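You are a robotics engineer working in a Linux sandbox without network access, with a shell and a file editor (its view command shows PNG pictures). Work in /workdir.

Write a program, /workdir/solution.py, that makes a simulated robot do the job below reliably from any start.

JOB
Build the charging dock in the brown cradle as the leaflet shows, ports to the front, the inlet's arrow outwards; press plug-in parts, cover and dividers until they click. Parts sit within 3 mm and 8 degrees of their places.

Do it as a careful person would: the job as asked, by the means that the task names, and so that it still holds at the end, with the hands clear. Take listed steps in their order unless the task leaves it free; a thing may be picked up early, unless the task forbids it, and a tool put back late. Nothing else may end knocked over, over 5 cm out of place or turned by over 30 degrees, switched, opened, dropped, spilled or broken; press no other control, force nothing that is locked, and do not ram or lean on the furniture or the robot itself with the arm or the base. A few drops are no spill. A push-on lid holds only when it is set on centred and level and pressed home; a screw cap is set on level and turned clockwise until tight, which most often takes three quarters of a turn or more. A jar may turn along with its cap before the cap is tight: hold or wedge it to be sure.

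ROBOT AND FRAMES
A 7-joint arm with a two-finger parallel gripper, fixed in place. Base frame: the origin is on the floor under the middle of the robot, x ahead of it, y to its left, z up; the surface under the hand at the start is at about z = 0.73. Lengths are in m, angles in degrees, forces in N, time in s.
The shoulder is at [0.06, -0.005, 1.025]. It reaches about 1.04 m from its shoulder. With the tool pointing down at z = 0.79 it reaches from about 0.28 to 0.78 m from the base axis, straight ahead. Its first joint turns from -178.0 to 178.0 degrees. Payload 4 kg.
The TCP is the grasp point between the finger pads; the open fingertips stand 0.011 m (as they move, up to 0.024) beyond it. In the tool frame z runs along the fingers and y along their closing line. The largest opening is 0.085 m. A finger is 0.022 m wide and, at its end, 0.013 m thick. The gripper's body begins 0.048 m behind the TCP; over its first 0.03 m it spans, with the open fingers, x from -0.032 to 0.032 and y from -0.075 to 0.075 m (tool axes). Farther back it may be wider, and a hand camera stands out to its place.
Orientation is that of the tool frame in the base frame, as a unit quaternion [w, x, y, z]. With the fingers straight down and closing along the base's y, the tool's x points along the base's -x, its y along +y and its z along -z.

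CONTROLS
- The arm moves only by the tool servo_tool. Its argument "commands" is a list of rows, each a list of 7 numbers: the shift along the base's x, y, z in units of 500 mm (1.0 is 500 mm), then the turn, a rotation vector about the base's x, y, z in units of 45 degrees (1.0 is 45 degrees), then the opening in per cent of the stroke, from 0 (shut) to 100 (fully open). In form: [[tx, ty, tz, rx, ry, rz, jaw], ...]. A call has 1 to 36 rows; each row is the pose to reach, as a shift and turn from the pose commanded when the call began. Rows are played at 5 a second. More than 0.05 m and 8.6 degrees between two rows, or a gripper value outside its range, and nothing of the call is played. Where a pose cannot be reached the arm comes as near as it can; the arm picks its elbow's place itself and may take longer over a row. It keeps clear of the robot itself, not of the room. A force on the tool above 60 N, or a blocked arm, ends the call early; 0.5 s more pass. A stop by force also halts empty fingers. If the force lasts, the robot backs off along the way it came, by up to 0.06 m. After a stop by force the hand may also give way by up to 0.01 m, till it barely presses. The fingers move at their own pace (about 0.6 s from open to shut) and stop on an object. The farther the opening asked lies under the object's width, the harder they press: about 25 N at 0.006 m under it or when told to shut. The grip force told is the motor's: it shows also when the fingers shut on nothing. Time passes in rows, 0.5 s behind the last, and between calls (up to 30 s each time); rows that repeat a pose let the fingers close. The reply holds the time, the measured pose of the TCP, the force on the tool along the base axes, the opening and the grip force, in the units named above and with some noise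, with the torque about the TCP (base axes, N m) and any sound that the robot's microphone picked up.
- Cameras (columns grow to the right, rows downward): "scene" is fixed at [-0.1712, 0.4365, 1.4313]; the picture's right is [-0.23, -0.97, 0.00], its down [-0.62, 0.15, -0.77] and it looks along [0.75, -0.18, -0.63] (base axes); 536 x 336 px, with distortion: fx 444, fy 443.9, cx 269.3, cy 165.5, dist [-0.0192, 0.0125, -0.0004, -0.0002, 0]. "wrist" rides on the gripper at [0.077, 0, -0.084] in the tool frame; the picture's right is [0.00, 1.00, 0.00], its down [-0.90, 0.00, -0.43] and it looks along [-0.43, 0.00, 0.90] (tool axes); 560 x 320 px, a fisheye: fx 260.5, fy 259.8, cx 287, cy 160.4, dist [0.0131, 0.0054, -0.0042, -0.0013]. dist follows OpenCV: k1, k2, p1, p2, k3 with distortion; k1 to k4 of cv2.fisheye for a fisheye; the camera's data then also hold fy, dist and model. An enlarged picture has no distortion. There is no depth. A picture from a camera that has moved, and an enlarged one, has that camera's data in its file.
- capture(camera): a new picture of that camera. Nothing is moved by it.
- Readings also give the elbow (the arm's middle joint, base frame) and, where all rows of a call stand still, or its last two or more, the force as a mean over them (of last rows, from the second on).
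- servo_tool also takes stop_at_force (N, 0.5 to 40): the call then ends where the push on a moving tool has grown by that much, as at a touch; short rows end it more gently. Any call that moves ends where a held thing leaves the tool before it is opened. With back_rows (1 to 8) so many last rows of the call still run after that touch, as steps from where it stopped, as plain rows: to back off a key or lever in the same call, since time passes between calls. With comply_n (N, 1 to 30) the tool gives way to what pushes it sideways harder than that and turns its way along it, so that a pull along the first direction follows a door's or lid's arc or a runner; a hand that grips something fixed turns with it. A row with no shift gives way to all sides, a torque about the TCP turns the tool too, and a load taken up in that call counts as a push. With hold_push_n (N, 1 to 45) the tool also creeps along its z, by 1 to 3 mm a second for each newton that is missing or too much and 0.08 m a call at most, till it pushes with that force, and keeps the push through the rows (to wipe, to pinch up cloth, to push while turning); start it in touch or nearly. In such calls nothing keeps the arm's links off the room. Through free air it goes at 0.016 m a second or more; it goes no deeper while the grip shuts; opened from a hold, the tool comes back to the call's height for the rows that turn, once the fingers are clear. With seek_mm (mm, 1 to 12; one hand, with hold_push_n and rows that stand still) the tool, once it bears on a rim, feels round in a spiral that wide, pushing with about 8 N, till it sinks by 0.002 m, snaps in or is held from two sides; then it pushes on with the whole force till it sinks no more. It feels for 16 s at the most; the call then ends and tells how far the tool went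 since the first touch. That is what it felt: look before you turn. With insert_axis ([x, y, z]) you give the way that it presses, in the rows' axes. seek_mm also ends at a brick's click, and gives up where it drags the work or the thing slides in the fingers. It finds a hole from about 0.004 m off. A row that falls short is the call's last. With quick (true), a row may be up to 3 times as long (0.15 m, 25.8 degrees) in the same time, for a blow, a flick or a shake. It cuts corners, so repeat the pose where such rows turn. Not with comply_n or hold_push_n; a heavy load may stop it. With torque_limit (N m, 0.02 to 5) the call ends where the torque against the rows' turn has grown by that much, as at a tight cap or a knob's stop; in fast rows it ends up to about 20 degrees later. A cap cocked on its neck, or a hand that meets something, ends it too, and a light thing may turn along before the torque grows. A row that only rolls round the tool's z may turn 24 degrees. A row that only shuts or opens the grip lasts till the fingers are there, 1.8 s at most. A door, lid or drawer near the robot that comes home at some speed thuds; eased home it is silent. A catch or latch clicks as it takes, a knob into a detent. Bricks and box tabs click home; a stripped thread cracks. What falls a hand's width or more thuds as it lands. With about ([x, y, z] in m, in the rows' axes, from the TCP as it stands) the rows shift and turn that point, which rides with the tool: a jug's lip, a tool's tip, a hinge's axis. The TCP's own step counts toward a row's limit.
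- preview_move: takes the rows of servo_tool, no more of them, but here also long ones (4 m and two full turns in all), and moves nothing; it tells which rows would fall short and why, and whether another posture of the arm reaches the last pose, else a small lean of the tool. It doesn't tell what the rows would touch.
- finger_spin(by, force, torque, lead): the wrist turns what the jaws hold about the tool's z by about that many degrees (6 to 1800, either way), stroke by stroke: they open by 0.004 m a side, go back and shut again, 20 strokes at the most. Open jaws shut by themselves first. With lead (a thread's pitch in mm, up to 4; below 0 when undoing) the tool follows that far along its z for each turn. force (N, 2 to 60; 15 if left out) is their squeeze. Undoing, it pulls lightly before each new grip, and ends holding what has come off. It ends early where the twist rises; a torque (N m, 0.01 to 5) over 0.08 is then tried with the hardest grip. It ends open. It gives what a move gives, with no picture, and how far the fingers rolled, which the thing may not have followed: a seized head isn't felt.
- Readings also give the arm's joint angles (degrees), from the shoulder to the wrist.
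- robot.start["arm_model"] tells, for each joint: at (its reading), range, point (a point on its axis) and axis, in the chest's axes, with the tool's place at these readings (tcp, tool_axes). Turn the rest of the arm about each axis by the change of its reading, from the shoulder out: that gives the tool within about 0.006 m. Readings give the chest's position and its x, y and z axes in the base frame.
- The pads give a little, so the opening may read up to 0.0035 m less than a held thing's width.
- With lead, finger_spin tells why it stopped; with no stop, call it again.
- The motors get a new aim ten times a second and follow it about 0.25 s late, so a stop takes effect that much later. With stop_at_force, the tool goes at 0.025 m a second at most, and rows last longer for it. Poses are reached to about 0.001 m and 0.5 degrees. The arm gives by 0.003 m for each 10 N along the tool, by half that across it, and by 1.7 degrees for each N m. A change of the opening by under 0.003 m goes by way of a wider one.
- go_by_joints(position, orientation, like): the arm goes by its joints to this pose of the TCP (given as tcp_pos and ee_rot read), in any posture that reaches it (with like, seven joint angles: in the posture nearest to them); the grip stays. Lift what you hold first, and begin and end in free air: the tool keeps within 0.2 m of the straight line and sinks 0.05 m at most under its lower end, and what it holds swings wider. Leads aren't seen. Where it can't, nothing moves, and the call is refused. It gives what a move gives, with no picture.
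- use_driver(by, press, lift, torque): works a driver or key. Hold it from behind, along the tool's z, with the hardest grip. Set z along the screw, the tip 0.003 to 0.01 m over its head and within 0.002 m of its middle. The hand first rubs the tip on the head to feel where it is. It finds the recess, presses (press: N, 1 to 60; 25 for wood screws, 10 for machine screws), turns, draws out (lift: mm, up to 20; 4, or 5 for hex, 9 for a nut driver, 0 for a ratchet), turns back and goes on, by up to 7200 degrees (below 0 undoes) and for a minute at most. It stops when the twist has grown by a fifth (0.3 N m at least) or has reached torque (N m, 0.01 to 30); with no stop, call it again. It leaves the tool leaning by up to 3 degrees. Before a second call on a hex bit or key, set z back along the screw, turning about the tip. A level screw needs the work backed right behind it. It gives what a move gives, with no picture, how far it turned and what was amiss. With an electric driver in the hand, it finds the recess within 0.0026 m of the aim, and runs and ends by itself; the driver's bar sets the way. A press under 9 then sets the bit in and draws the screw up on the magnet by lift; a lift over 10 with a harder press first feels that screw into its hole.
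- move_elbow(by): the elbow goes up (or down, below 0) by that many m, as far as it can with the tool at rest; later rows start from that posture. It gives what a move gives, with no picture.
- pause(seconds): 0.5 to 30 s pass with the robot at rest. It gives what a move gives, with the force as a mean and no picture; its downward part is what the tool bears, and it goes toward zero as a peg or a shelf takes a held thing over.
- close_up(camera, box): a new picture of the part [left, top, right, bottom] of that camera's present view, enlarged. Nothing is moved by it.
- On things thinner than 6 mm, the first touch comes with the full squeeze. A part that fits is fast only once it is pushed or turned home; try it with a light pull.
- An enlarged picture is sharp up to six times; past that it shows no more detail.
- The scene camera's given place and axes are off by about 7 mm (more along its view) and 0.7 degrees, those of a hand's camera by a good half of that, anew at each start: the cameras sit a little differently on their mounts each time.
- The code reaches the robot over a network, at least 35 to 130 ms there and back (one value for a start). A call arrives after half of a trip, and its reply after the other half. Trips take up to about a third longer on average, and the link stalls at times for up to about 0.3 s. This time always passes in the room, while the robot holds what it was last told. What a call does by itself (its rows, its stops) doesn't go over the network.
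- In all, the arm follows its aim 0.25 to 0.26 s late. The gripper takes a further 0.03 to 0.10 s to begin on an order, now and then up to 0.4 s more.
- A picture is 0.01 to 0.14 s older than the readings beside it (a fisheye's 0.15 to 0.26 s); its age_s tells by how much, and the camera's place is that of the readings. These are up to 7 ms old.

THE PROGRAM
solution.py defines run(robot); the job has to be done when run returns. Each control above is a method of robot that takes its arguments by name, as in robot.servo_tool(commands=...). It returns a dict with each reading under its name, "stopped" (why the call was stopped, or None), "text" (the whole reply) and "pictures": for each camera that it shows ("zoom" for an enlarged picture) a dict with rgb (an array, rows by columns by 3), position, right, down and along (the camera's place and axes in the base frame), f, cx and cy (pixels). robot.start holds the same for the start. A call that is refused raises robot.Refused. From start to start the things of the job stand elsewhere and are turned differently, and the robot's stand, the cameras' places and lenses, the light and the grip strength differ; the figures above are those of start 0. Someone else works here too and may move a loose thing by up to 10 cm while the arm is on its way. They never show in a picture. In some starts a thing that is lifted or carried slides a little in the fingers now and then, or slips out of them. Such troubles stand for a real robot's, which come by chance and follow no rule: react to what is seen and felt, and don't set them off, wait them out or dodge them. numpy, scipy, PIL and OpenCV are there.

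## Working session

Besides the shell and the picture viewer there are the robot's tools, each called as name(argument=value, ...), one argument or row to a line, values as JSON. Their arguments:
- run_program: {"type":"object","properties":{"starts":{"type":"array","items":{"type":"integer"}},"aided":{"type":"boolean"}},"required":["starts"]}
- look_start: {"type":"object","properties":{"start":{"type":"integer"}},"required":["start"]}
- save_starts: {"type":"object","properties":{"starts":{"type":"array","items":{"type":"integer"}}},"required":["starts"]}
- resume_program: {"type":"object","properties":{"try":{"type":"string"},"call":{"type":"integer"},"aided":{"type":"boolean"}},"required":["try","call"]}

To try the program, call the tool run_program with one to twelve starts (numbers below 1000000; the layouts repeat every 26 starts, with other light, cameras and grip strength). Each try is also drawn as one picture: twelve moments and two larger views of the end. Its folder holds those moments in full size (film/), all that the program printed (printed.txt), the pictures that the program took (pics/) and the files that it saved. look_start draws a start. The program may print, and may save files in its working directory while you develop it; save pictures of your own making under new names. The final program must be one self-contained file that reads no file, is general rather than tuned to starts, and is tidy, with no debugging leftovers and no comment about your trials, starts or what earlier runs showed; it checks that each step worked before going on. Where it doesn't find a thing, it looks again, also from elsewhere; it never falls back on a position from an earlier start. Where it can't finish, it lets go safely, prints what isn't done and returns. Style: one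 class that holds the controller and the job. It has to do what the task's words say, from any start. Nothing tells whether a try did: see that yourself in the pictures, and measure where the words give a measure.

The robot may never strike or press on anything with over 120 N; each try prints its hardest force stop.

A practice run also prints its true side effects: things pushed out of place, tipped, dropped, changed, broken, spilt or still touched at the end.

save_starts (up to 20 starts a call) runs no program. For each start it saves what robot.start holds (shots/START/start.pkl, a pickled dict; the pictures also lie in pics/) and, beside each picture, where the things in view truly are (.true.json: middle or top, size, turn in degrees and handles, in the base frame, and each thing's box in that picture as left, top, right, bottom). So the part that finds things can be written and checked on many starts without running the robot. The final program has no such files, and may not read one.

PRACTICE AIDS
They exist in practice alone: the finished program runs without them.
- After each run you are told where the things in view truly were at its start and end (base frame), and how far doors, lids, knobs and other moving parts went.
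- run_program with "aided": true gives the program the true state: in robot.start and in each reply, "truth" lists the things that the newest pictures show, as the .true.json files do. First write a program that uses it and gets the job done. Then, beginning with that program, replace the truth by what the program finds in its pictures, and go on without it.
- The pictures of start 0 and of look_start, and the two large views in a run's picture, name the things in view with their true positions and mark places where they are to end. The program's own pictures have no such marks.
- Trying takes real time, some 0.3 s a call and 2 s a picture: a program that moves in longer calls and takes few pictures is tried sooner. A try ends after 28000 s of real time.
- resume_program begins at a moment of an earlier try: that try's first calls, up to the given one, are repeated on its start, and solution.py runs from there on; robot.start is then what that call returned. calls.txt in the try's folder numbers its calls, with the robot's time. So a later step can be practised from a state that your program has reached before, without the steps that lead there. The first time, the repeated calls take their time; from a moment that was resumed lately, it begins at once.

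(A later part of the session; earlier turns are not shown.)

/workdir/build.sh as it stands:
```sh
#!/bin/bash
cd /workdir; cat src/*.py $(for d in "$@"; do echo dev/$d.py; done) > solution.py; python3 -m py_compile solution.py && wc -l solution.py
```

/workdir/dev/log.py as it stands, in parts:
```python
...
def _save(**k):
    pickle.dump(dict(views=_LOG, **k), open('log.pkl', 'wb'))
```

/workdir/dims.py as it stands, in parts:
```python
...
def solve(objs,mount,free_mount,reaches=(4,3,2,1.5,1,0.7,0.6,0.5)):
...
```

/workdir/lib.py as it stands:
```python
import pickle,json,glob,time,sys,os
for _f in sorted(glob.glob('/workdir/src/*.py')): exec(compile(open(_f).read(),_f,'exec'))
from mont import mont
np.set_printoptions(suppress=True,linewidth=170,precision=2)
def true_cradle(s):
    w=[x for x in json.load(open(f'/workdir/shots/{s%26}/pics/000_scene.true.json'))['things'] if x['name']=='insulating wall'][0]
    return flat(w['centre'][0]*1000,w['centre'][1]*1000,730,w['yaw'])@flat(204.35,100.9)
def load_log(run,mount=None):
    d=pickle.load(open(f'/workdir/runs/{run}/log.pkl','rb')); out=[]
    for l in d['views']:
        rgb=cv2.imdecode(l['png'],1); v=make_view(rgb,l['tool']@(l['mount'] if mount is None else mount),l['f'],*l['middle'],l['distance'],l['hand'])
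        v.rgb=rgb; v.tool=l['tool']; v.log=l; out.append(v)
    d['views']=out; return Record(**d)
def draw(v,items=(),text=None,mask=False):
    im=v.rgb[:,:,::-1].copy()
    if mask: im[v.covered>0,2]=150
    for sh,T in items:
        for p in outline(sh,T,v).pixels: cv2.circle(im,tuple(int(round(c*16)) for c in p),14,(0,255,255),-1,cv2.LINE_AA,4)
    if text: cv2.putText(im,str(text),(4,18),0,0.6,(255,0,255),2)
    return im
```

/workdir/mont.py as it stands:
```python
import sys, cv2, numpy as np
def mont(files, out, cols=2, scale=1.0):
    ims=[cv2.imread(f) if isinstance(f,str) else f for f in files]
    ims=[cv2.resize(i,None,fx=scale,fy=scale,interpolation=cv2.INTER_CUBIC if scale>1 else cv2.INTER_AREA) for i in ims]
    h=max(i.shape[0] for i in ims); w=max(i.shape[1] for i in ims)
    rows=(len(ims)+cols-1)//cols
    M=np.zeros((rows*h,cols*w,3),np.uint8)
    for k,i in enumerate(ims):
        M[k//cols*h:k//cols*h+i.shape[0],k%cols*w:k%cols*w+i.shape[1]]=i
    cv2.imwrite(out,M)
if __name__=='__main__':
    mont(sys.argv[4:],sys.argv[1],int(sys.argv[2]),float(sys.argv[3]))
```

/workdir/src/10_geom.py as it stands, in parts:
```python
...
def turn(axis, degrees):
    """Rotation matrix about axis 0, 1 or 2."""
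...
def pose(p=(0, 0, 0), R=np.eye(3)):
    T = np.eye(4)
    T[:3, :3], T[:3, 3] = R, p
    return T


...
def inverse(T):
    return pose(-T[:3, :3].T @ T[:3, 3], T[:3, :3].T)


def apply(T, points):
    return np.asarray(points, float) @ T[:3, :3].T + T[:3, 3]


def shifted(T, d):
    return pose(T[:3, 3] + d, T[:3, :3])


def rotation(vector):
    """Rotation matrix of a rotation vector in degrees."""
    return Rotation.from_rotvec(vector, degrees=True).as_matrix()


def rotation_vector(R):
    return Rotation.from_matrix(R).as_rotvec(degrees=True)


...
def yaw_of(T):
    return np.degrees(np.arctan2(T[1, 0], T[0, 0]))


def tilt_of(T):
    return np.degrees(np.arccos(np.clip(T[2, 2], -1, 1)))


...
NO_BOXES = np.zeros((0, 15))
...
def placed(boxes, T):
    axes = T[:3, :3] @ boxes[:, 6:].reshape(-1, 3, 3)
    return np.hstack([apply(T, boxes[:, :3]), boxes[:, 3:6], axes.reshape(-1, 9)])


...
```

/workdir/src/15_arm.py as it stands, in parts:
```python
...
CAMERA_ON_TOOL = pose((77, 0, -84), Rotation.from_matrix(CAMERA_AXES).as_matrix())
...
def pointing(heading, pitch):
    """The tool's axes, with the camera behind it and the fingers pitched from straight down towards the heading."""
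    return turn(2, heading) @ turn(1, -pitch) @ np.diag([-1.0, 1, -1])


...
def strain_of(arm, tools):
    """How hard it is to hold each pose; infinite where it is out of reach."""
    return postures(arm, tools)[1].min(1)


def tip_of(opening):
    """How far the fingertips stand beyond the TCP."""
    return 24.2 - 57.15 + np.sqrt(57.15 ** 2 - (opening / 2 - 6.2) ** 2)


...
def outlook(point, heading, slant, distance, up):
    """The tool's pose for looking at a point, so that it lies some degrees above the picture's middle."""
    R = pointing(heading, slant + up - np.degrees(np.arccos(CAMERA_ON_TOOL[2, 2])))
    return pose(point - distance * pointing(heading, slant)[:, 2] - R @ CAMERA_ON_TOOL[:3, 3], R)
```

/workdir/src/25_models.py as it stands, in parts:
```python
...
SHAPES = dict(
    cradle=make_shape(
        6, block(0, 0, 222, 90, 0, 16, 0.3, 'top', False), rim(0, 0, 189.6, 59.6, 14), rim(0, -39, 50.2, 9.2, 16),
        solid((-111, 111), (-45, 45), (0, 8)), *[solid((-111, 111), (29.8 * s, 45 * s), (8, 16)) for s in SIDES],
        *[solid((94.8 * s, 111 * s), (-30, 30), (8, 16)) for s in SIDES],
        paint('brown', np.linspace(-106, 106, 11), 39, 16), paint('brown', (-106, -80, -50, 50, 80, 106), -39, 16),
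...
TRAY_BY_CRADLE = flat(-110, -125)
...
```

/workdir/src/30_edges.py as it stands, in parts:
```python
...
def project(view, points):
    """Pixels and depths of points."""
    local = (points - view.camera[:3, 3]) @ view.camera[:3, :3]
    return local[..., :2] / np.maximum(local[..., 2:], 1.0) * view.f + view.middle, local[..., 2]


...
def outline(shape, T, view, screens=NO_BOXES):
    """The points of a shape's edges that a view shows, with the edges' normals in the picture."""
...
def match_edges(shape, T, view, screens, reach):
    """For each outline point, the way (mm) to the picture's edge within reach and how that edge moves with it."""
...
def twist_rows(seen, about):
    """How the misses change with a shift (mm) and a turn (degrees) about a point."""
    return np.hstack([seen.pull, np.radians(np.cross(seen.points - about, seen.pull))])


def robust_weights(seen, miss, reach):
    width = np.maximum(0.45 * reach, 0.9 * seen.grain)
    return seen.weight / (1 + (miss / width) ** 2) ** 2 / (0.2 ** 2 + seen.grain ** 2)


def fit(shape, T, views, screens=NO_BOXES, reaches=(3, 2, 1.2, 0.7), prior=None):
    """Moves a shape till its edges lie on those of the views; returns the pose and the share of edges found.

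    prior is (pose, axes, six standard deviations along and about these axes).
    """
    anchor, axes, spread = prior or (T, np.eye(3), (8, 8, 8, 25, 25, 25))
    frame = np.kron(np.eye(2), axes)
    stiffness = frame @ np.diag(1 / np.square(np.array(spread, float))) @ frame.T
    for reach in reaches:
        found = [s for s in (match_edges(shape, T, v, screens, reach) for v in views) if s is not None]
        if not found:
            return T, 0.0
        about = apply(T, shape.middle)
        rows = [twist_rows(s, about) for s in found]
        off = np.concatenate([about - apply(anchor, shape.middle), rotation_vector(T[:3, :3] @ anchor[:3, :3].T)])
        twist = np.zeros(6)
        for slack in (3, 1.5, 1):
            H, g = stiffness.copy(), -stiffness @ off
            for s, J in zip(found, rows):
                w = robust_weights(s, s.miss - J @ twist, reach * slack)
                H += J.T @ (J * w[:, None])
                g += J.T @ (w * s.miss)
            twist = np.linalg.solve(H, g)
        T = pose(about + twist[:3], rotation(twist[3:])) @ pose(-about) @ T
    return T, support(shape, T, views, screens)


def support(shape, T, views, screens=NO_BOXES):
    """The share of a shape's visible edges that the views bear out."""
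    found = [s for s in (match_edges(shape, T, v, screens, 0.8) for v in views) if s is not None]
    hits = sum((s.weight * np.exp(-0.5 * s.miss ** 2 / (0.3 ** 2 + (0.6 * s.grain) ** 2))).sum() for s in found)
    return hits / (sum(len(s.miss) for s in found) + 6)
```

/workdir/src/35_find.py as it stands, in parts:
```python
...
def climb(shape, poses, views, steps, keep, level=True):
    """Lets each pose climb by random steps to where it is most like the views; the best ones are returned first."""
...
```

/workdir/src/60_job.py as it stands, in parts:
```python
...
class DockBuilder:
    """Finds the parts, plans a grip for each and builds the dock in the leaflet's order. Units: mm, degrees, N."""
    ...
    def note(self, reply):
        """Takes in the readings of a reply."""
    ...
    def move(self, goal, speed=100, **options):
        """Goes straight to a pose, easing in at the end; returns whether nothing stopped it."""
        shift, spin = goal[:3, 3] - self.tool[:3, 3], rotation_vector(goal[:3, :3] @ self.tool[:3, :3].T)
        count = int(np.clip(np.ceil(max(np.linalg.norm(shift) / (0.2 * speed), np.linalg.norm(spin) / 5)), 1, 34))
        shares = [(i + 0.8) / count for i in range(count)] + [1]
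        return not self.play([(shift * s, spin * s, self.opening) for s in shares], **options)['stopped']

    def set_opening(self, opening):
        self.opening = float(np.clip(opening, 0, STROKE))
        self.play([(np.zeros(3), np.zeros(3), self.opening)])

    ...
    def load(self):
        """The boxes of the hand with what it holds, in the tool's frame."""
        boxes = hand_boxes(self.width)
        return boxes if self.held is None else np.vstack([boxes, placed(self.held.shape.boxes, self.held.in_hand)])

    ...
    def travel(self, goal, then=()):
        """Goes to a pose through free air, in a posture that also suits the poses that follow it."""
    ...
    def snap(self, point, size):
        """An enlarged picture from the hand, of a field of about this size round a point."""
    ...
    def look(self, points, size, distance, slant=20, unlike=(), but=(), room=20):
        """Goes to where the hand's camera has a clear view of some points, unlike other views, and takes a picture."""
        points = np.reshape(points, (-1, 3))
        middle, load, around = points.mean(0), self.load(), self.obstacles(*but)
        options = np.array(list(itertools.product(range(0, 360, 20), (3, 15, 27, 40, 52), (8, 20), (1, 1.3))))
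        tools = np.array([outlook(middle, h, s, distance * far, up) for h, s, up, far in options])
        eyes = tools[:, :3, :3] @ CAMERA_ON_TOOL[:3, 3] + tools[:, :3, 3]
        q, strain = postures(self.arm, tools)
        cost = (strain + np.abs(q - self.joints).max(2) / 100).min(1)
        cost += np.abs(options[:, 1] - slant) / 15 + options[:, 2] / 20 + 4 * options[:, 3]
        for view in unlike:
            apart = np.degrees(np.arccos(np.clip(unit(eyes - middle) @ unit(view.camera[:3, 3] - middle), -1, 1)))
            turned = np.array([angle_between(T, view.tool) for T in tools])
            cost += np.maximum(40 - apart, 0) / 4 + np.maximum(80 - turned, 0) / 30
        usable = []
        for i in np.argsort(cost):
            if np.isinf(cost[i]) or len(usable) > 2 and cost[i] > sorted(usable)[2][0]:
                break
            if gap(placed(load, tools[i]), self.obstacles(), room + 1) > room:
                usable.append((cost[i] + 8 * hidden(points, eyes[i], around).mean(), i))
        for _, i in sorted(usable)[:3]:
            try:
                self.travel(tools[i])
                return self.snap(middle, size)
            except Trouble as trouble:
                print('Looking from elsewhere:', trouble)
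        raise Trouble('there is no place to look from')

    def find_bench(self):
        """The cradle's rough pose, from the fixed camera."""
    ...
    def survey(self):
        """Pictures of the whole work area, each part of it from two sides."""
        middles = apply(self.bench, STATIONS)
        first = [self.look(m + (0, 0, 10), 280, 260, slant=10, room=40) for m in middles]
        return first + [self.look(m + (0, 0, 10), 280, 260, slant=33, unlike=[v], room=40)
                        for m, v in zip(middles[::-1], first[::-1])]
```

```bash
cd /workdir; cat >> src/30_edges.py <<'E'


def calibrate(things, views, mount, reaches):
    """Fits the camera's mount, the table's height and the poses of level things to views from several sides."""
    size = 7 + 3 * len(things)
    stiffness = np.diag(1 / np.square([5, 5, 5, 0.6, 0.6, 0.6, 3] + [20] * (size - 7)))
    total = np.zeros(size)
    for reach in reaches:
        found = []
        for (i, thing), view in itertools.product(enumerate(things), views):
            screens = np.vstack([placed(t.shape.boxes, t.pose) for t in things if t is not thing])
            seen = match_edges(thing.shape, thing.pose, view, screens, reach)
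            if seen is not None:
                J = np.zeros((len(seen.miss), size))
                J[:, :6] = -twist_rows(seen, view.camera[:3, 3]) @ np.kron(np.eye(2), view.camera[:3, :3])
                J[:, [7 + 3 * i, 8 + 3 * i, 6, 9 + 3 * i]] = twist_rows(seen, thing.pose[:3, 3])[:, [0, 1, 2, 5]]
                found.append((seen, J))
        change = robust_solve(found, stiffness, total, reach)
        total += change
        mount = mount @ pose(change[:3], rotation(change[3:6]))
        for view in views:
            view.camera = view.tool @ mount
        for thing, (x, y, yaw) in zip(things, change[7:].reshape(-1, 3)):
            thing.pose = pose(thing.pose[:3, 3] + (x, y, change[6]), turn(2, yaw) @ thing.pose[:3, :3])
    return mount
E
python3 - <<'E'
s=open('src/30_edges.py').read()
a=s.index('def robust_weights'); b=s.index('def fit(')
s=s[:a]+'''def robust_solve(found, stiffness, off, reach):
    """The change that best makes up for the misses, where springs of this stiffness are stretched by off already."""
    change = np.zeros(len(off))
    for slack in (3, 1.5, 1):
        H, g = stiffness.copy(), -stiffness @ off
        for seen, J in found:
            width = np.maximum(0.45 * reach * slack, 0.9 * seen.grain)
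            w = seen.weight / (1 + ((seen.miss - J @ change) / width) ** 2) ** 2 / (0.2 ** 2 + seen.grain ** 2)
            H += J.T @ (J * w[:, None])
            g += J.T @ (w * seen.miss)
        change = np.linalg.solve(H, g)
    return change


def fit(shape, T, views, screens=NO_BOXES, reaches=(3, 2, 1.2, 0.7), prior=None):
    """Moves a shape till its edges lie on those of the views.

    prior is (pose, axes, six standard deviations along and about these axes).
    """
    anchor, axes, spread = prior or (T, np.eye(3), (3, 3, 3, 8, 8, 8))
    frame = np.kron(np.eye(2), axes)
    stiffness = frame @ np.diag(1 / np.square(np.array(spread, float))) @ frame.T
    for reach in reaches:
        about = apply(T, shape.middle)
        found = [(s, twist_rows(s, about)) for s in (match_edges(shape, T, v, screens, reach) for v in views) if s]
        off = np.concatenate([about - apply(anchor, shape.middle), rotation_vector(T[:3, :3] @ anchor[:3, :3].T)])
        twist = robust_solve(found, stiffness, off, reach)
        T = pose(about + twist[:3], rotation(twist[3:])) @ pose(-about) @ T
    return T


'''+s[s.index('def support'):]
s=s.replace("for v in views) if s is not None]","for v in views) if s]").replace("if seen is not None:","if seen:")
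open('src/30_edges.py','w').write(s)
E
cat > t5.py <<'E'
from lib import *
RUNS={0:'009_start0',1:'009_start1',18:'009_start18',**{s:'010_start%d'%s for s in (2,3,4,7,10,11,12,14,16,19)}}
LEVEL=(20,20,0.01,0.01,0.01,10)
if __name__=='__main__':
  out={}
  for s,run in RUNS.items():
    d=load_log(run); V=d.views[:12]; t0=time.time()
    things=[]
    for kind,T in (('cradle',d.bench),('tray',d.bench@TRAY_BY_CRADLE)):
        T=climb(SHAPES[kind],[T]*6,V,(20,10,5,2.5),1)[0]; things.append(Record(kind=kind,shape=SHAPES[kind],pose=T))
    t1=time.time()
    m=calibrate(things,V,CAMERA_ON_TOOL,(8,6,4,3,2,1.2,0.8))
    e=inverse(CAMERA_ON_TOOL)@m; c=inverse(true_cradle(s))@things[0].pose; t=inverse(things[0].pose)@things[1].pose
    print(s,e[:3,3],rotation_vector(e[:3,:3]),'cradle',c[:3,3],'%.1f'%yaw_of(c),'tray',t[:2,3],'%.2f'%yaw_of(t),np.array([support(x.shape,x.pose,V) for x in things]),'%.1f %.1f'%(t1-t0,time.time()-t1))
    out[s]=(m,things)
  pickle.dump(out,open('tmp/calib.pkl','wb'))
E
python3 t5.py
```

```text
0 [ 0.   -0.92 -1.32] [-0.11 -0.04  0.21] cradle [ 0.55  0.54 -0.96] 0.0 tray [-110.72 -125.1 ] 0.05 [0.73 0.71] 5.4 0.4
1 [ 1.67  1.38 -2.65] [-0.26  0.09 -0.13] cradle [-1.2  -0.59 -3.37] 0.0 tray [-109.88 -125.15] 0.00 [0.74 0.71] 4.2 0.4
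18 [-0.42  1.06  1.51] [-0.51  0.9  -0.11] cradle [12.93 -3.4   0.29] 1.1 tray [-125.63 -120.64] -1.43 [0.7  0.78] 4.2 0.4
2 [-4.18 -1.4  -4.62] [0.19 0.12 0.05] cradle [0.6  0.2  0.91] -0.1 tray [-110.01 -125.23] 0.04 [0.75 0.73] 4.2 0.5
3 [-1.02  3.45 -1.61] [-0.26 -0.13  0.24] cradle [-0.22  0.42 -1.15] 0.1 tray [-110.26 -125.04] -0.06 [0.82 0.87] 4.0 0.3
4 [-5.2   0.66 -0.63] [ 0.21 -0.29 -0.26] cradle [-0.57  0.84 -0.28] 0.1 tray [-110.34 -125.08] 0.06 [0.73 0.8 ] 3.8 0.3
7 [ 4.11 -1.14 -1.9 ] [ 0.1  -0.06 -0.18] cradle [23.81  2.62  0.99] -0.9 tray [-131.85 -130.68] 0.69 [0.69 0.76] 4.1 0.4
10 [ 1.5  -2.39 -0.69] [ 0.53  0.34 -0.09] cradle [-0.53  0.95 -1.22] -0.1 tray [-109.9  -125.01] -0.04 [0.74 0.7 ] 3.7 0.4
11 [-3.01 -2.91 -0.12] [-0.11 -0.21  0.25] cradle [-0.35 -0.22  1.47] -0.0 tray [-110.03 -125.06] 0.00 [0.79 0.82] 3.7 0.5
12 [ 4.04 -6.13  1.94] [-0.53 -0.03  0.09] cradle [-0.79  0.25 -0.27] -0.0 tray [-110.13 -124.97] 0.04 [0.83 0.87] 3.7 0.4
14 [ 2.47  0.1  -1.07] [-0.21  0.24  0.11] cradle [0.19 0.16 0.05] -0.1 tray [-110.   -125.04] 0.03 [0.85 0.84] 3.8 0.4
16 [2.26 4.02 0.19] [0.04 0.55 0.04] cradle [-0.99  0.88  1.52] 0.1 tray [-110.09 -125.13] -0.10 [0.78 0.81] 3.5 0.4
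19 [ 2.22  1.34 -6.39] [ 0.22 -0.07 -0.03] cradle [ 0.02  0.32 -0.32] 0.0 tray [-110.29 -125.2 ] -0.06 [0.69 0.68] 4.1 0.4
```

```bash
cd /workdir; cat > t6.py <<'E'
from t5 import *
C=pickle.load(open('tmp/calib.pkl','rb'))
for s in (1,16,14):
    m,things=C[s]; d=load_log(RUNS[s],m); V=d.views[:12]
    js=sorted(glob.glob(f'runs/{RUNS[s]}/pics/*zoom*.json')); js=[j for j in js if 'true' not in j][1:]
    for v,j in zip(V,js):
        out=''
        for x in things:
            if len(outline(x.shape,x.pose,v).index)<40: out+=' '*45; continue
            T=fit(x.shape,x.pose,[v],reaches=(2,1.2,.7,.5),prior=(x.pose,np.eye(3),(5,5,5,.01,.01,.01))); e=inverse(x.pose)@T
            out+='%-8s %s %.2f %.2f | '%(x.kind,e[:3,3],support(x.shape,x.pose,[v]),support(x.shape,T,[v]))
        p=json.load(open(j)); rep=np.array(p['position'])*1000-(v.tool@CAMERA_ON_TOOL)[:3,3]
        print(s,'pitch %3.0f'%(180-tilt_of(v.tool)),'rep',rep,out)
E
python3 t6.py
```

```text
1 pitch   2 rep [ 0.61 -0.13  1.7 ] cradle   [-0.24  0.35  0.25] 0.66 0.86 |                                              
1 pitch  22 rep [ 0.35 -0.07  1.4 ]                                                                                           
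1 pitch   2 rep [0.4  0.11 1.58]                                              tray     [ 0.26 -0.05 -0.69] 0.84 0.87 | 
1 pitch   3 rep [0.37 0.29 1.39] cradle   [ 1.09 -0.44  0.13] 0.57 0.82 | tray     [ 0.81 -0.01 -0.1 ] 0.53 0.87 | 
1 pitch   3 rep [0.45 0.01 1.78]                                                                                           
1 pitch   3 rep [0.35 0.13 1.45]                                                                                           
1 pitch   9 rep [0.51 0.03 1.59] cradle   [0.95 0.15 0.53] 0.61 0.79 |                                              
1 pitch  22 rep [ 0.32 -0.17  1.41]                                                                                           
1 pitch   9 rep [0.38 0.06 1.47] cradle   [-0.01  0.08  0.19] 0.86 0.87 | tray     [-0.08  0.3   1.06] 0.70 0.89 | 
1 pitch   9 rep [0.55 0.05 1.75]                                              tray     [-0.2   0.76  1.2 ] 0.69 0.89 | 
1 pitch  22 rep [0.2  0.05 1.23]                                                                                           
1 pitch  22 rep [0.29 0.14 1.38] cradle   [0.23 0.05 0.48] 0.83 0.87 | tray     [0.51 0.78 0.72] 0.64 0.69 | 
16 pitch   3 rep [-0.46 -0.22  1.31] cradle   [-0.02 -0.03 -0.55] 0.85 0.89 | tray     [ 0.36 -0.04 -1.33] 0.55 0.85 | 
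16 pitch   2 rep [-0.34 -0.11  1.24]                                                                                           
16 pitch   3 rep [-0.14 -0.27  1.24]                                              tray     [-0.1   0.07  0.09] 0.86 0.88 | 
16 pitch   3 rep [-0.3  -0.07  1.62] cradle   [ 0.04 -0.29 -0.17] 0.68 0.81 | tray     [-0.01 -0.19  0.41] 0.84 0.89 | 
16 pitch  15 rep [-0.13 -0.72  1.04]                                                                                           
16 pitch  15 rep [-0.45 -0.38  1.31]                                                                                           
16 pitch  22 rep [-0.41 -0.07  1.34]                                                                                           
16 pitch  23 rep [-0.22  0.24  1.6 ]                                                                                           
16 pitch  22 rep [-0.23 -0.22  1.22] cradle   [ 0.44 -0.44  0.47] 0.69 0.72 | tray     [ 0.26 -0.5   0.59] 0.78 0.84 | 
16 pitch   9 rep [-0.33  0.06  1.05]                                              tray     [ 0.54 -0.02  0.07] 0.74 0.91 | 
16 pitch  22 rep [-0.18 -0.34  1.65]                                                                                           
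16 pitch   9 rep [-0.34 -0.16  1.18] cradle   [ 0.03 -0.01  0.52] 0.80 0.85 | tray     [-0.01  0.24  0.81] 0.63 0.77 | 
14 pitch   3 rep [ 0.01 -0.42  1.32] cradle   [-0.07  0.16  0.13] 0.83 0.88 | tray     [-0.06  0.24  0.32] 0.84 0.89 | 
14 pitch   3 rep [ 0.16 -0.89  1.56]                                                                                           
14 pitch   3 rep [ 0.11 -0.1   1.21]                                              tray     [ 0.23 -0.49 -0.17] 0.63 0.88 | 
14 pitch   3 rep [-0.01 -0.3   1.31] cradle   [ 0.06 -0.19  0.39] 0.70 0.71 | tray     [0.17 0.04 0.23] 0.84 0.89 | 
14 pitch   3 rep [ 0.17 -0.93  1.59]                                                                                           
14 pitch   2 rep [-0.36 -0.47  0.64] cradle   [-0.15 -0.31 -1.02] 0.81 0.84 |                                              
14 pitch  22 rep [-0.22 -0.24  1.24] cradle   [-0.34  0.55 -0.98] 0.65 0.73 |                                              
14 pitch  22 rep [-0.06 -0.2   1.36]                                                                                           
14 pitch  22 rep [-0.   -0.48  1.08] cradle   [ 0.62 -0.19 -0.82] 0.85 0.88 | tray     [-0.27  0.04  0.31] 0.78 0.86 | 
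14 pitch   9 rep [-0.14 -0.44  1.74]                                              tray     [-0.26  0.11  0.1 ] 0.88 0.91 | 
14 pitch  22 rep [ 0.14 -0.76  1.2 ]                                                                                           
14 pitch   9 rep [-0.01 -0.11  1.35] cradle   [ 0.05  0.04 -0.4 ] 0.88 0.91 | tray     [ 0.06 -0.04 -0.02] 0.86 0.87 | 
```

```bash
cd /workdir; cat > t6.py <<'E'
from t5 import *
import copy
C=pickle.load(open('tmp/calib.pkl','rb'))
def cal2(things,views,mount,reaches,fs,zs=3):
    size=9+3*len(things); stiffness=np.diag(1/np.square([5,5,5,.6,.6,.6,zs]+[20]*(size-9)+[fs,1e-4])); total=np.zeros(size)
    for reach in reaches:
        found=[]
        for (i,thing),view in itertools.product(enumerate(things),views):
            screens=np.vstack([placed(t.shape.boxes,t.pose) for t in things if t is not thing]); seen=match_edges(thing.shape,thing.pose,view,screens,reach)
            if seen:
                J=np.zeros((len(seen.miss),size)); J[:,:6]=-twist_rows(seen,view.camera[:3,3])@np.kron(np.eye(2),view.camera[:3,:3])
                J[:,[7+3*i,8+3*i,6,9+3*i]]=twist_rows(seen,thing.pose[:3,3])[:,[0,1,2,5]]
                J[:,-2]=((seen.pixels-view.middle)*seen.normal).sum(1)*seen.grain/100
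                found.append((seen,J))
        change=robust_solve(found,stiffness,total,reach); total+=change; mount=mount@pose(change[:3],rotation(change[3:6]))
        for view in views: view.camera=view.tool@mount; view.f*=1+change[-2]/100
        for thing,(x,y,yaw) in zip(things,change[7:-2].reshape(-1,3)): thing.pose=pose(thing.pose[:3,3]+(x,y,change[6]),turn(2,yaw)@thing.pose[:3,:3])
    return mount,total[-2]
for s in RUNS:
    m,things=C[s]; d=load_log(RUNS[s],m); V=d.views[:12]; out=''
    js=[j for j in sorted(glob.glob(f'runs/{RUNS[s]}/pics/*zoom*.json')) if 'true' not in j][1:]
    f0=[v.f for v in V]; t0=[v.tool for v in V]
    for rep,fs in ((0,1e-4),(0,1),(1,1e-4),(1,1)):
        for v,j,f,t in zip(V,js,f0,t0):
            v.f=f; v.tool=pose(np.array(json.load(open(j))['position'])*1000-t[:3,:3]@CAMERA_ON_TOOL[:3,3],t[:3,:3]) if rep else t; v.camera=v.tool@m
        th=[Record(shape=t.shape,pose=t.pose) for t in things]
        m2,df=cal2(th,V,m,(3,2,1.2,.8,.6,.6),fs)
        out+='z %5.2f f %5.2f s %.3f | '%(th[0].pose[2,3]-730,df,np.mean([support(x.shape,x.pose,V) for x in th]))
    print('%2d'%s,out)
E
python3 t6.py
```

```text
 0 z -0.92 f  0.00 s 0.718 | z -1.69 f  1.00 s 0.725 | z  0.40 f  0.00 s 0.724 | z -0.17 f  0.75 s 0.733 | 
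 1 z -3.56 f -0.00 s 0.727 | z -2.75 f -1.01 s 0.735 | z -0.92 f -0.00 s 0.718 | z -0.46 f -1.06 s 0.732 | 
18 z  0.26 f -0.00 s 0.738 | z  0.29 f -0.39 s 0.739 | z -0.87 f -0.00 s 0.701 | z -0.82 f -0.38 s 0.700 | 
 2 z  0.85 f  0.00 s 0.741 | z  0.04 f  1.01 s 0.752 | z  2.12 f  0.00 s 0.763 | z  1.54 f  0.65 s 0.768 | 
 3 z -1.16 f  0.00 s 0.847 | z -1.25 f  0.27 s 0.849 | z  0.19 f  0.00 s 0.848 | z  0.06 f  0.31 s 0.850 | 
 4 z -0.32 f  0.00 s 0.767 | z -0.40 f  0.23 s 0.767 | z  0.13 f  0.00 s 0.795 | z -0.08 f  0.81 s 0.800 | 
 7 z  0.92 f  0.00 s 0.724 | z  0.46 f  0.92 s 0.739 | z  1.73 f  0.00 s 0.709 | z  0.72 f  0.96 s 0.732 | 
10 z -1.23 f -0.00 s 0.723 | z -0.98 f -0.27 s 0.723 | z  0.18 f  0.00 s 0.731 | z  0.13 f  0.08 s 0.731 | 
11 z  2.23 f -0.00 s 0.805 | z  1.94 f -0.39 s 0.807 | z  3.90 f -0.00 s 0.804 | z  3.79 f -0.19 s 0.805 | 
12 z -0.36 f  0.00 s 0.848 | z -0.62 f  0.70 s 0.862 | z  0.50 f  0.00 s 0.801 | z  0.43 f  0.11 s 0.803 | 
14 z  0.05 f  0.00 s 0.843 | z -0.04 f  0.16 s 0.844 | z  1.21 f  0.00 s 0.866 | z  1.19 f  0.06 s 0.867 | 
16 z  1.50 f  0.00 s 0.792 | z  1.50 f  0.12 s 0.793 | z  1.97 f  0.00 s 0.815 | z  2.00 f  0.24 s 0.815 | 
19 z -0.39 f -0.00 s 0.683 | z -0.38 f -0.03 s 0.682 | z  0.90 f -0.00 s 0.686 | z  0.97 f -0.24 s 0.687 | 
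```

```bash
cd /workdir; python3 - <<'E'
s=open('src/60_job.py').read()
s=s.replace('''                self.travel(tools[i])
                return self.snap''','''                self.travel(tools[i])
                self.settle()
                return self.snap''')
s=s.replace('''    def set_opening(''','''    def settle(self):
        self.note(self.robot.pause(seconds=0.5))

    def set_opening(''')
open('src/60_job.py','w').write(s)
E
cat > dev/collect.py <<'E'


def run(robot):
    t0 = time.time(); b = DockBuilder(robot)
    b.bench = b.find_bench()
    for kind, T in (('cradle', b.bench), ('tray', b.bench @ TRAY_BY_CRADLE)):
        b.things.append(Record(kind=kind, shape=SHAPES[kind], pose=T))
    rough = b.bench; touch = []; creep = []
    def settle():
        p = b.tool[:3, 3]; b.note(robot.pause(seconds=0.5)); creep.append(np.linalg.norm(p - b.tool[:3, 3]))
    b.settle = settle
    try:
        V = b.survey()
        for t in b.things: t.pose = climb(t.shape, [t.pose] * 3, V, (20, 10, 5, 2.5), 1)[0]
        b.mount = calibrate(b.things, V, b.mount, (8, 6, 4, 3, 2, 1.2, 0.8)); b.bench = b.things[0].pose
        print('z', b.bench[2, 3], np.round(creep, 1))
        P = apply(b.bench, (-110, -110, 14))
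        for h in (35, 145, 10, 170):
            for slant, dist in ((58, 230),):
                T = outlook(P, yaw_of(b.bench) + h, slant, dist, 12)
                if np.isfinite(strain_of(b.arm, T)[0]):
                    try: b.travel(T); b.settle(); b.snap(P, 240)
                    except Trouble as e: print(e)
        b.tag = 'touch'
        for P in (apply(b.bench, (0, -38, 16)),):
            R = pointing(yaw_of(b.bench) - 90, 0); T = pose(P + (0, 0, 24.2 + 12), R)
            b.travel(shifted(T, (0, 0, 70))); b.settle(); b.snap(apply(b.tool, (0, 0, 10)), 130); b.set_opening(0); b.settle()
            b.snap(apply(b.tool, (0, 0, 20)), 50)
            b.move(T, 50); b.settle(); b.snap(P, 150)
            b.move(shifted(T, (0, 0, -20)), 6, stop_at_force=3); print('touch', b.tool[2, 3] - 24.2 - 16, b.force); b.settle(); touch.append(b.tool[2, 3] - 40.2)
            print('touch', b.tool[2, 3] - 24.2 - 16, b.force); b.move(shifted(T, (0, 0, 60)))
    finally:
        _save(bench=rough, touch=touch)
E
./build.sh log collect
```

```text
893 solution.py
```

run_program(
  starts=[1,11,16,5],
)

```text
start 1: the program ran to its end; ended at 104 s after 59 calls; force stops 0; side effects: none; picture: runs/011_start1/film.png
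truly, at the start (base frame, m): dock case middle [0.794, 0.038, 0.738], turned -139.0 degrees; main board middle [0.438, -0.313, 0.739], turned -44.0 degrees; mains inlet middle [0.802, 0.19, 0.743], turned 105.0 degrees; insulating wall middle [0.706, 0.092, 0.751], turned -135.0 degrees; small fan middle [0.517, 0.066, 0.745], turned 130.0 degrees; fuse carrier middle [0.761, 0.166, 0.742], turned -167.0 degrees; heat sink middle [0.73, 0.224, 0.743], turned 13.0 degrees; heat sink middle [0.462, -0.004, 0.743], turned -14.0 degrees; blue port module middle [0.745, 0.118, 0.752], turned 42.0 degrees; orange port module middle [0.654, -0.115, 0.751], turned 75.0 degrees; blue port module middle [0.93, -0.049, 0.738], turned 111.0 degrees; blue port module middle [0.786, 0.138, 0.743], turned -79.0 degrees; orange port module middle [0.66, 0.216, 0.743], turned -15.0 degrees; dock cover middle [0.367, -0.197, 0.748], turned -135.0 degrees; teal divider middle [0.639, 0.026, 0.765], turned -135.0 degrees; teal divider middle [0.606, -0.008, 0.765], turned -135.0 degrees
truly, at the end (base frame, m): dock case middle [0.794, 0.038, 0.738], turned -139.0 degrees; main board middle [0.438, -0.313, 0.739], turned -44.0 degrees; mains inlet middle [0.802, 0.19, 0.743], turned 105.0 degrees; insulating wall middle [0.706, 0.092, 0.751], turned -135.0 degrees; small fan middle [0.517, 0.066, 0.745], turned 130.0 degrees; fuse carrier middle [0.761, 0.166, 0.742], turned -167.0 degrees; heat sink middle [0.73, 0.224, 0.743], turned 13.0 degrees; heat sink middle [0.462, -0.004, 0.743], turned -14.0 degrees; blue port module middle [0.745, 0.118, 0.752], turned 42.0 degrees; orange port module middle [0.654, -0.115, 0.751], turned 75.0 degrees; blue port module middle [0.93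, -0.049, 0.738], turned 111.0 degrees; blue port module middle [0.786, 0.138, 0.743], turned -79.0 degrees; orange port module middle [0.66, 0.216, 0.743], turned -15.0 degrees; dock cover middle [0.367, -0.197, 0.748], turned -135.0 degrees; teal divider middle [0.639, 0.026, 0.765], turned -135.0 degrees; teal divider middle [0.606, -0.008, 0.765], turned -135.0 degrees
z 730.5907402326271 [0.  0.1 0.2 0.1 0.6 0.4 0.  0.6 1.  0.4 0.5 0.2]
touch 729.6999999999999 [-0.7  0.5  0.7]
touch 729.6999999999999 [ 0.2  0.8 -0.3]

start 11: the program ran to its end; ended at 92 s after 59 calls; force stops 0; side effects: none; picture: runs/011_start11/film.png
truly, at the start (base frame, m): dock case middle [0.225, 0.74, 0.738], turned -36.0 degrees; main board middle [0.645, 0.409, 0.739], turned -102.0 degrees; mains inlet middle [0.097, 0.703, 0.743], turned 138.0 degrees; insulating wall middle [0.191, 0.635, 0.751], turned -45.0 degrees; small fan middle [0.184, 0.494, 0.745], turned 73.0 degrees; fuse carrier middle [0.359, 0.633, 0.746], turned -132.0 degrees; heat sink middle [0.427, 0.56, 0.751], turned -88.0 degrees; heat sink middle [0.077, 0.666, 0.743], turned 175.0 degrees; blue port module middle [0.259, 0.422, 0.738], turned 134.0 degrees; orange port module middle [0.219, 0.443, 0.743], turned -37.0 degrees; blue port module middle [0.359, 0.609, 0.745], turned -101.0 degrees; blue port module middle [0.376, 0.335, 0.737], turned -168.0 degrees; orange port module middle [0.11, 0.567, 0.743], turned -130.0 degrees; dock cover middle [0.464, 0.338, 0.748], turned -52.0 degrees; teal divider middle [0.258, 0.568, 0.765], turned -45.0 degrees; teal divider middle [0.291, 0.535, 0.765], turned -45.0 degrees
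truly, at the end (base frame, m): dock case middle [0.225, 0.74, 0.738], turned -36.0 degrees; main board middle [0.645, 0.409, 0.739], turned -102.0 degrees; mains inlet middle [0.097, 0.703, 0.743], turned 138.0 degrees; insulating wall middle [0.191, 0.635, 0.751], turned -45.0 degrees; small fan middle [0.184, 0.494, 0.745], turned 73.0 degrees; fuse carrier middle [0.359, 0.633, 0.746], turned -132.0 degrees; heat sink middle [0.427, 0.56, 0.751], turned -88.0 degrees; heat sink middle [0.077, 0.666, 0.743], turned 175.0 degrees; blue port module middle [0.259, 0.422, 0.738], turned 134.0 degrees; orange port module middle [0.219, 0.443, 0.743], turned -37.0 degrees; blue port module middle [0.359, 0.609, 0.745], turned -101.0 degrees; blue port module middle [0.376, 0.335, 0.737], turned -168.0 degrees; orange port module middle [0.11, 0.567, 0.743], turned -130.0 degrees; dock cover middle [0.464, 0.338, 0.748], turned -52.0 degrees; teal divider middle [0.258, 0.568, 0.765], turned -45.0 degrees; teal divider middle [0.288, 0.538, 0.765], turned -45.0 degrees
z 730.2797304810913 [0.1 0.5 0.2 0.4 0.6 0.8 0.3 0.5 0.5 0.5 0.4 0.5]
touch 729.6 [-0.4 -0.6  1. ]
touch 729.6 [0.4 0.6 0.7]

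start 16: the program ran to its end; ended at 106 s after 62 calls; force stops 0; side effects: none; picture: runs/011_start16/film.png
truly, at the start (base frame, m): dock case middle [0.516, 0.363, 0.738], turned 141.0 degrees; main board middle [0.89, 0.057, 0.739], turned 44.0 degrees; mains inlet middle [0.552, 0.444, 0.743], turned 92.0 degrees; insulating wall middle [0.474, 0.281, 0.751], turned -45.0 degrees; small fan middle [0.382, 0.391, 0.745], turned -69.0 degrees; fuse carrier middle [0.406, 0.198, 0.742], turned 120.0 degrees; heat sink middle [0.405, 0.358, 0.743], turned -163.0 degrees; heat sink middle [0.54, 0.049, 0.743], turned 40.0 degrees; blue port module middle [0.669, 0.248, 0.746], turned -163.0 degrees; orange port module middle [0.446, 0.168, 0.743], turned 5.0 degrees; blue port module middle [0.761, 0.057, 0.738], turned 173.0 degrees; blue port module middle [0.35, 0.318, 0.737], turned -162.0 degrees; orange port module middle [0.595, 0.016, 0.743], turned 125.0 degrees; dock cover middle [0.726, -0.047, 0.748], turned 146.0 degrees; teal divider middle [0.54, 0.215, 0.765], turned -45.0 degrees; teal divider middle [0.574, 0.182, 0.765], turned -45.0 degrees
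truly, at the end (base frame, m): dock case middle [0.516, 0.363, 0.738], turned 141.0 degrees; main board middle [0.89, 0.057, 0.739], turned 44.0 degrees; mains inlet middle [0.552, 0.444, 0.743], turned 92.0 degrees; insulating wall middle [0.474, 0.281, 0.751], turned -45.0 degrees; small fan middle [0.382, 0.391, 0.745], turned -69.0 degrees; fuse carrier middle [0.406, 0.198, 0.742], turned 120.0 degrees; heat sink middle [0.405, 0.358, 0.743], turned -163.0 degrees; heat sink middle [0.54, 0.049, 0.743], turned 40.0 degrees; blue port module middle [0.669, 0.248, 0.746], turned -163.0 degrees; orange port module middle [0.446, 0.168, 0.743], turned 5.0 degrees; blue port module middle [0.761, 0.057, 0.738], turned 173.0 degrees; blue port module middle [0.35, 0.318, 0.737], turned -162.0 degrees; orange port module middle [0.595, 0.016, 0.743], turned 125.0 degrees; dock cover middle [0.726, -0.047, 0.748], turned 146.0 degrees; teal divider middle [0.54, 0.215, 0.765], turned -45.0 degrees; teal divider middle [0.574, 0.182, 0.765], turned -45.0 degrees
z 729.2582182176324 [0.4 1.  0.6 0.5 0.4 0.2 0.2 0.5 0.4 0.5 0.2 1.3]
touch 729.6999999999999 [-0.4 -0.1  1.3]
touch 729.6999999999999 [ 0.7  0.  -0.2]

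start 5: the program ran to its end; ended at 102 s after 61 calls; force stops 0; side effects: none; picture: runs/011_start5/film.png
truly, at the start (base frame, m): dock case middle [0.31, 0.588, 0.738], turned -43.0 degrees; main board middle [0.609, 0.209, 0.739], turned -54.0 degrees; mains inlet middle [0.291, 0.531, 0.743], turned -135.0 degrees; insulating wall middle [0.262, 0.494, 0.751], turned -45.0 degrees; small fan middle [0.507, 0.247, 0.745], turned 111.0 degrees; fuse carrier middle [0.163, 0.426, 0.742], turned -69.0 degrees; heat sink middle [0.207, 0.383, 0.743], turned -131.0 degrees; heat sink middle [0.338, 0.641, 0.743], turned 35.0 degrees; blue port module middle [0.409, 0.464, 0.746], turned -177.0 degrees; orange port module middle [0.249, 0.355, 0.743], turned 20.0 degrees; blue port module middle [0.309, 0.301, 0.738], turned 98.0 degrees; blue port module middle [0.361, 0.261, 0.738], turned 78.0 degrees; orange port module middle [0.622, 0.316, 0.743], turned 125.0 degrees; dock cover middle [0.474, 0.163, 0.748], turned 130.0 degrees; teal divider middle [0.328, 0.427, 0.765], turned -45.0 degrees; teal divider middle [0.361, 0.394, 0.765], turned -45.0 degrees
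truly, at the end (base frame, m): dock case middle [0.31, 0.588, 0.738], turned -43.0 degrees; main board middle [0.609, 0.209, 0.739], turned -54.0 degrees; mains inlet middle [0.291, 0.531, 0.743], turned -135.0 degrees; insulating wall middle [0.262, 0.494, 0.751], turned -45.0 degrees; small fan middle [0.507, 0.247, 0.745], turned 111.0 degrees; fuse carrier middle [0.163, 0.426, 0.742], turned -69.0 degrees; heat sink middle [0.207, 0.383, 0.743], turned -131.0 degrees; heat sink middle [0.338, 0.641, 0.743], turned 35.0 degrees; blue port module middle [0.409, 0.464, 0.746], turned -177.0 degrees; orange port module middle [0.249, 0.355, 0.743], turned 20.0 degrees; blue port module middle [0.309, 0.301, 0.738], turned 98.0 degrees; blue port module middle [0.361, 0.261, 0.738], turned 78.0 degrees; orange port module middle [0.622, 0.316, 0.743], turned 125.0 degrees; dock cover middle [0.474, 0.163, 0.748], turned 130.0 degrees; teal divider middle [0.328, 0.427, 0.765], turned -45.0 degrees; teal divider middle [0.361, 0.394, 0.765], turned -45.0 degrees
z 730.1827051754889 [0.4 0.9 0.7 0.6 0.3 0.5 0.2 0.2 0.5 0.6 0.9 0.2]
touch 729.6999999999999 [-1.1 -0.2  1.1]
touch 729.6999999999999 [0.8 0.3 0.6]
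```

```bash
cd /workdir; cat > t6.py <<'E'
from t5 import *
ims=[]; C=pickle.load(open('tmp/calib.pkl','rb'))
for s in (1,11,16,5):
    d=load_log('011_start%d'%s,CAMERA_ON_TOOL); A=d.views; n=len(A)-3; out=''
    things=[Record(kind=k,shape=SHAPES[k],pose=climb(SHAPES[k],[T]*3,A[:12],(20,10,5,2.5),1)[0]) for k,T in (('cradle',d.bench),('tray',d.bench@TRAY_BY_CRADLE))]
    m=calibrate(things,A[:12],CAMERA_ON_TOOL,(8,6,4,3,2,1.2,0.8))
    for V in (A[:12],A[:13],A[:n]):
        for v in A: v.camera=v.tool@m
        m=calibrate(things,V,m,(3,2,1.2,.8,.6,.6)); e=inverse(CAMERA_ON_TOOL)@m
        print(s,len(V),'z %.2f'%(things[0].pose[2,3]-730),e[:3,3],rotation_vector(e[:3,:3]),np.array([support(x.shape,x.pose,V) for x in things]))
    for v in A: v.camera=v.tool@m
    x=things[0]; T=fit(x.shape,x.pose,[A[-1]],reaches=(2,1.2,.7,.5),prior=(x.pose,np.eye(3),(5,5,5,.01,.01,.01))); print('   close',(inverse(x.pose)@T)[:3,3])
    C[100+s]=(m,things)
    if s in(1,16):
      for v in A[-4:]:
        im=draw(v,[(x.shape,x.pose) for x in things]); w=v.log['width']
        for sd in (-1,1):
            P=apply(v.tool,[(a,sd*(w/2+b),tip_of(w)-c) for a,b,c in ((11,0,20),(11,0,0),(-11,0,0),(11,0,0),(11,6.35,0),(11,6.35,20))])
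            cv2.polylines(im,[(project(v,P)[0]*16).astype(np.int32)],False,(0,0,255),1,cv2.LINE_AA,4)
        ims.append(im)
pickle.dump(C,open('tmp/calib.pkl','wb'))
mont(ims,'tmp/a.png',4,0.8)
E
python3 t6.py
```

```text
1 12 z 0.75 [ 1.29  3.95 -6.09] [-0.16  0.1  -0.15] [0.87 0.92]
1 13 z 0.01 [ 1.19  3.38 -5.44] [-0.21  0.12 -0.15] [0.79 0.9 ]
1 15 z 0.04 [ 1.19  3.44 -5.44] [-0.2   0.13 -0.14] [0.78 0.83]
   close [ 0.34 -0.03  0.07]
11 12 z 0.28 [-2.9  -3.2   0.72] [-0.06 -0.18  0.22] [0.84 0.91]
11 13 z -0.42 [-2.87 -3.6   1.27] [-0.06 -0.17  0.21] [0.78 0.9 ]
11 15 z -0.24 [-2.95 -3.45  1.15] [-0.05 -0.16  0.2 ] [0.76 0.83]
   close [ 0.2   0.07 -0.26]
16 12 z -0.75 [2.43 2.41 2.3 ] [-0.07  0.53  0.07] [0.85 0.89]
16 13 z -0.38 [2.33 2.38 1.98] [-0.11  0.54  0.08] [0.79 0.87]
16 16 z -0.17 [2.27 2.33 1.82] [-0.13  0.55  0.1 ] [0.78 0.81]
   close [-0.1  -0.37 -0.09]
5 12 z 0.18 [-5.28  1.54 -1.69] [-0.07  0.07 -0.19] [0.79 0.9 ]
5 13 z 0.37 [-5.67  2.06 -1.8 ] [ 0.02  0.14 -0.16] [0.75 0.86]
5 16 z 0.19 [-5.45  1.87 -1.64] [ 0.    0.11 -0.16] [0.73 0.8 ]
   close [-0.2  -0.45 -0.31]
```

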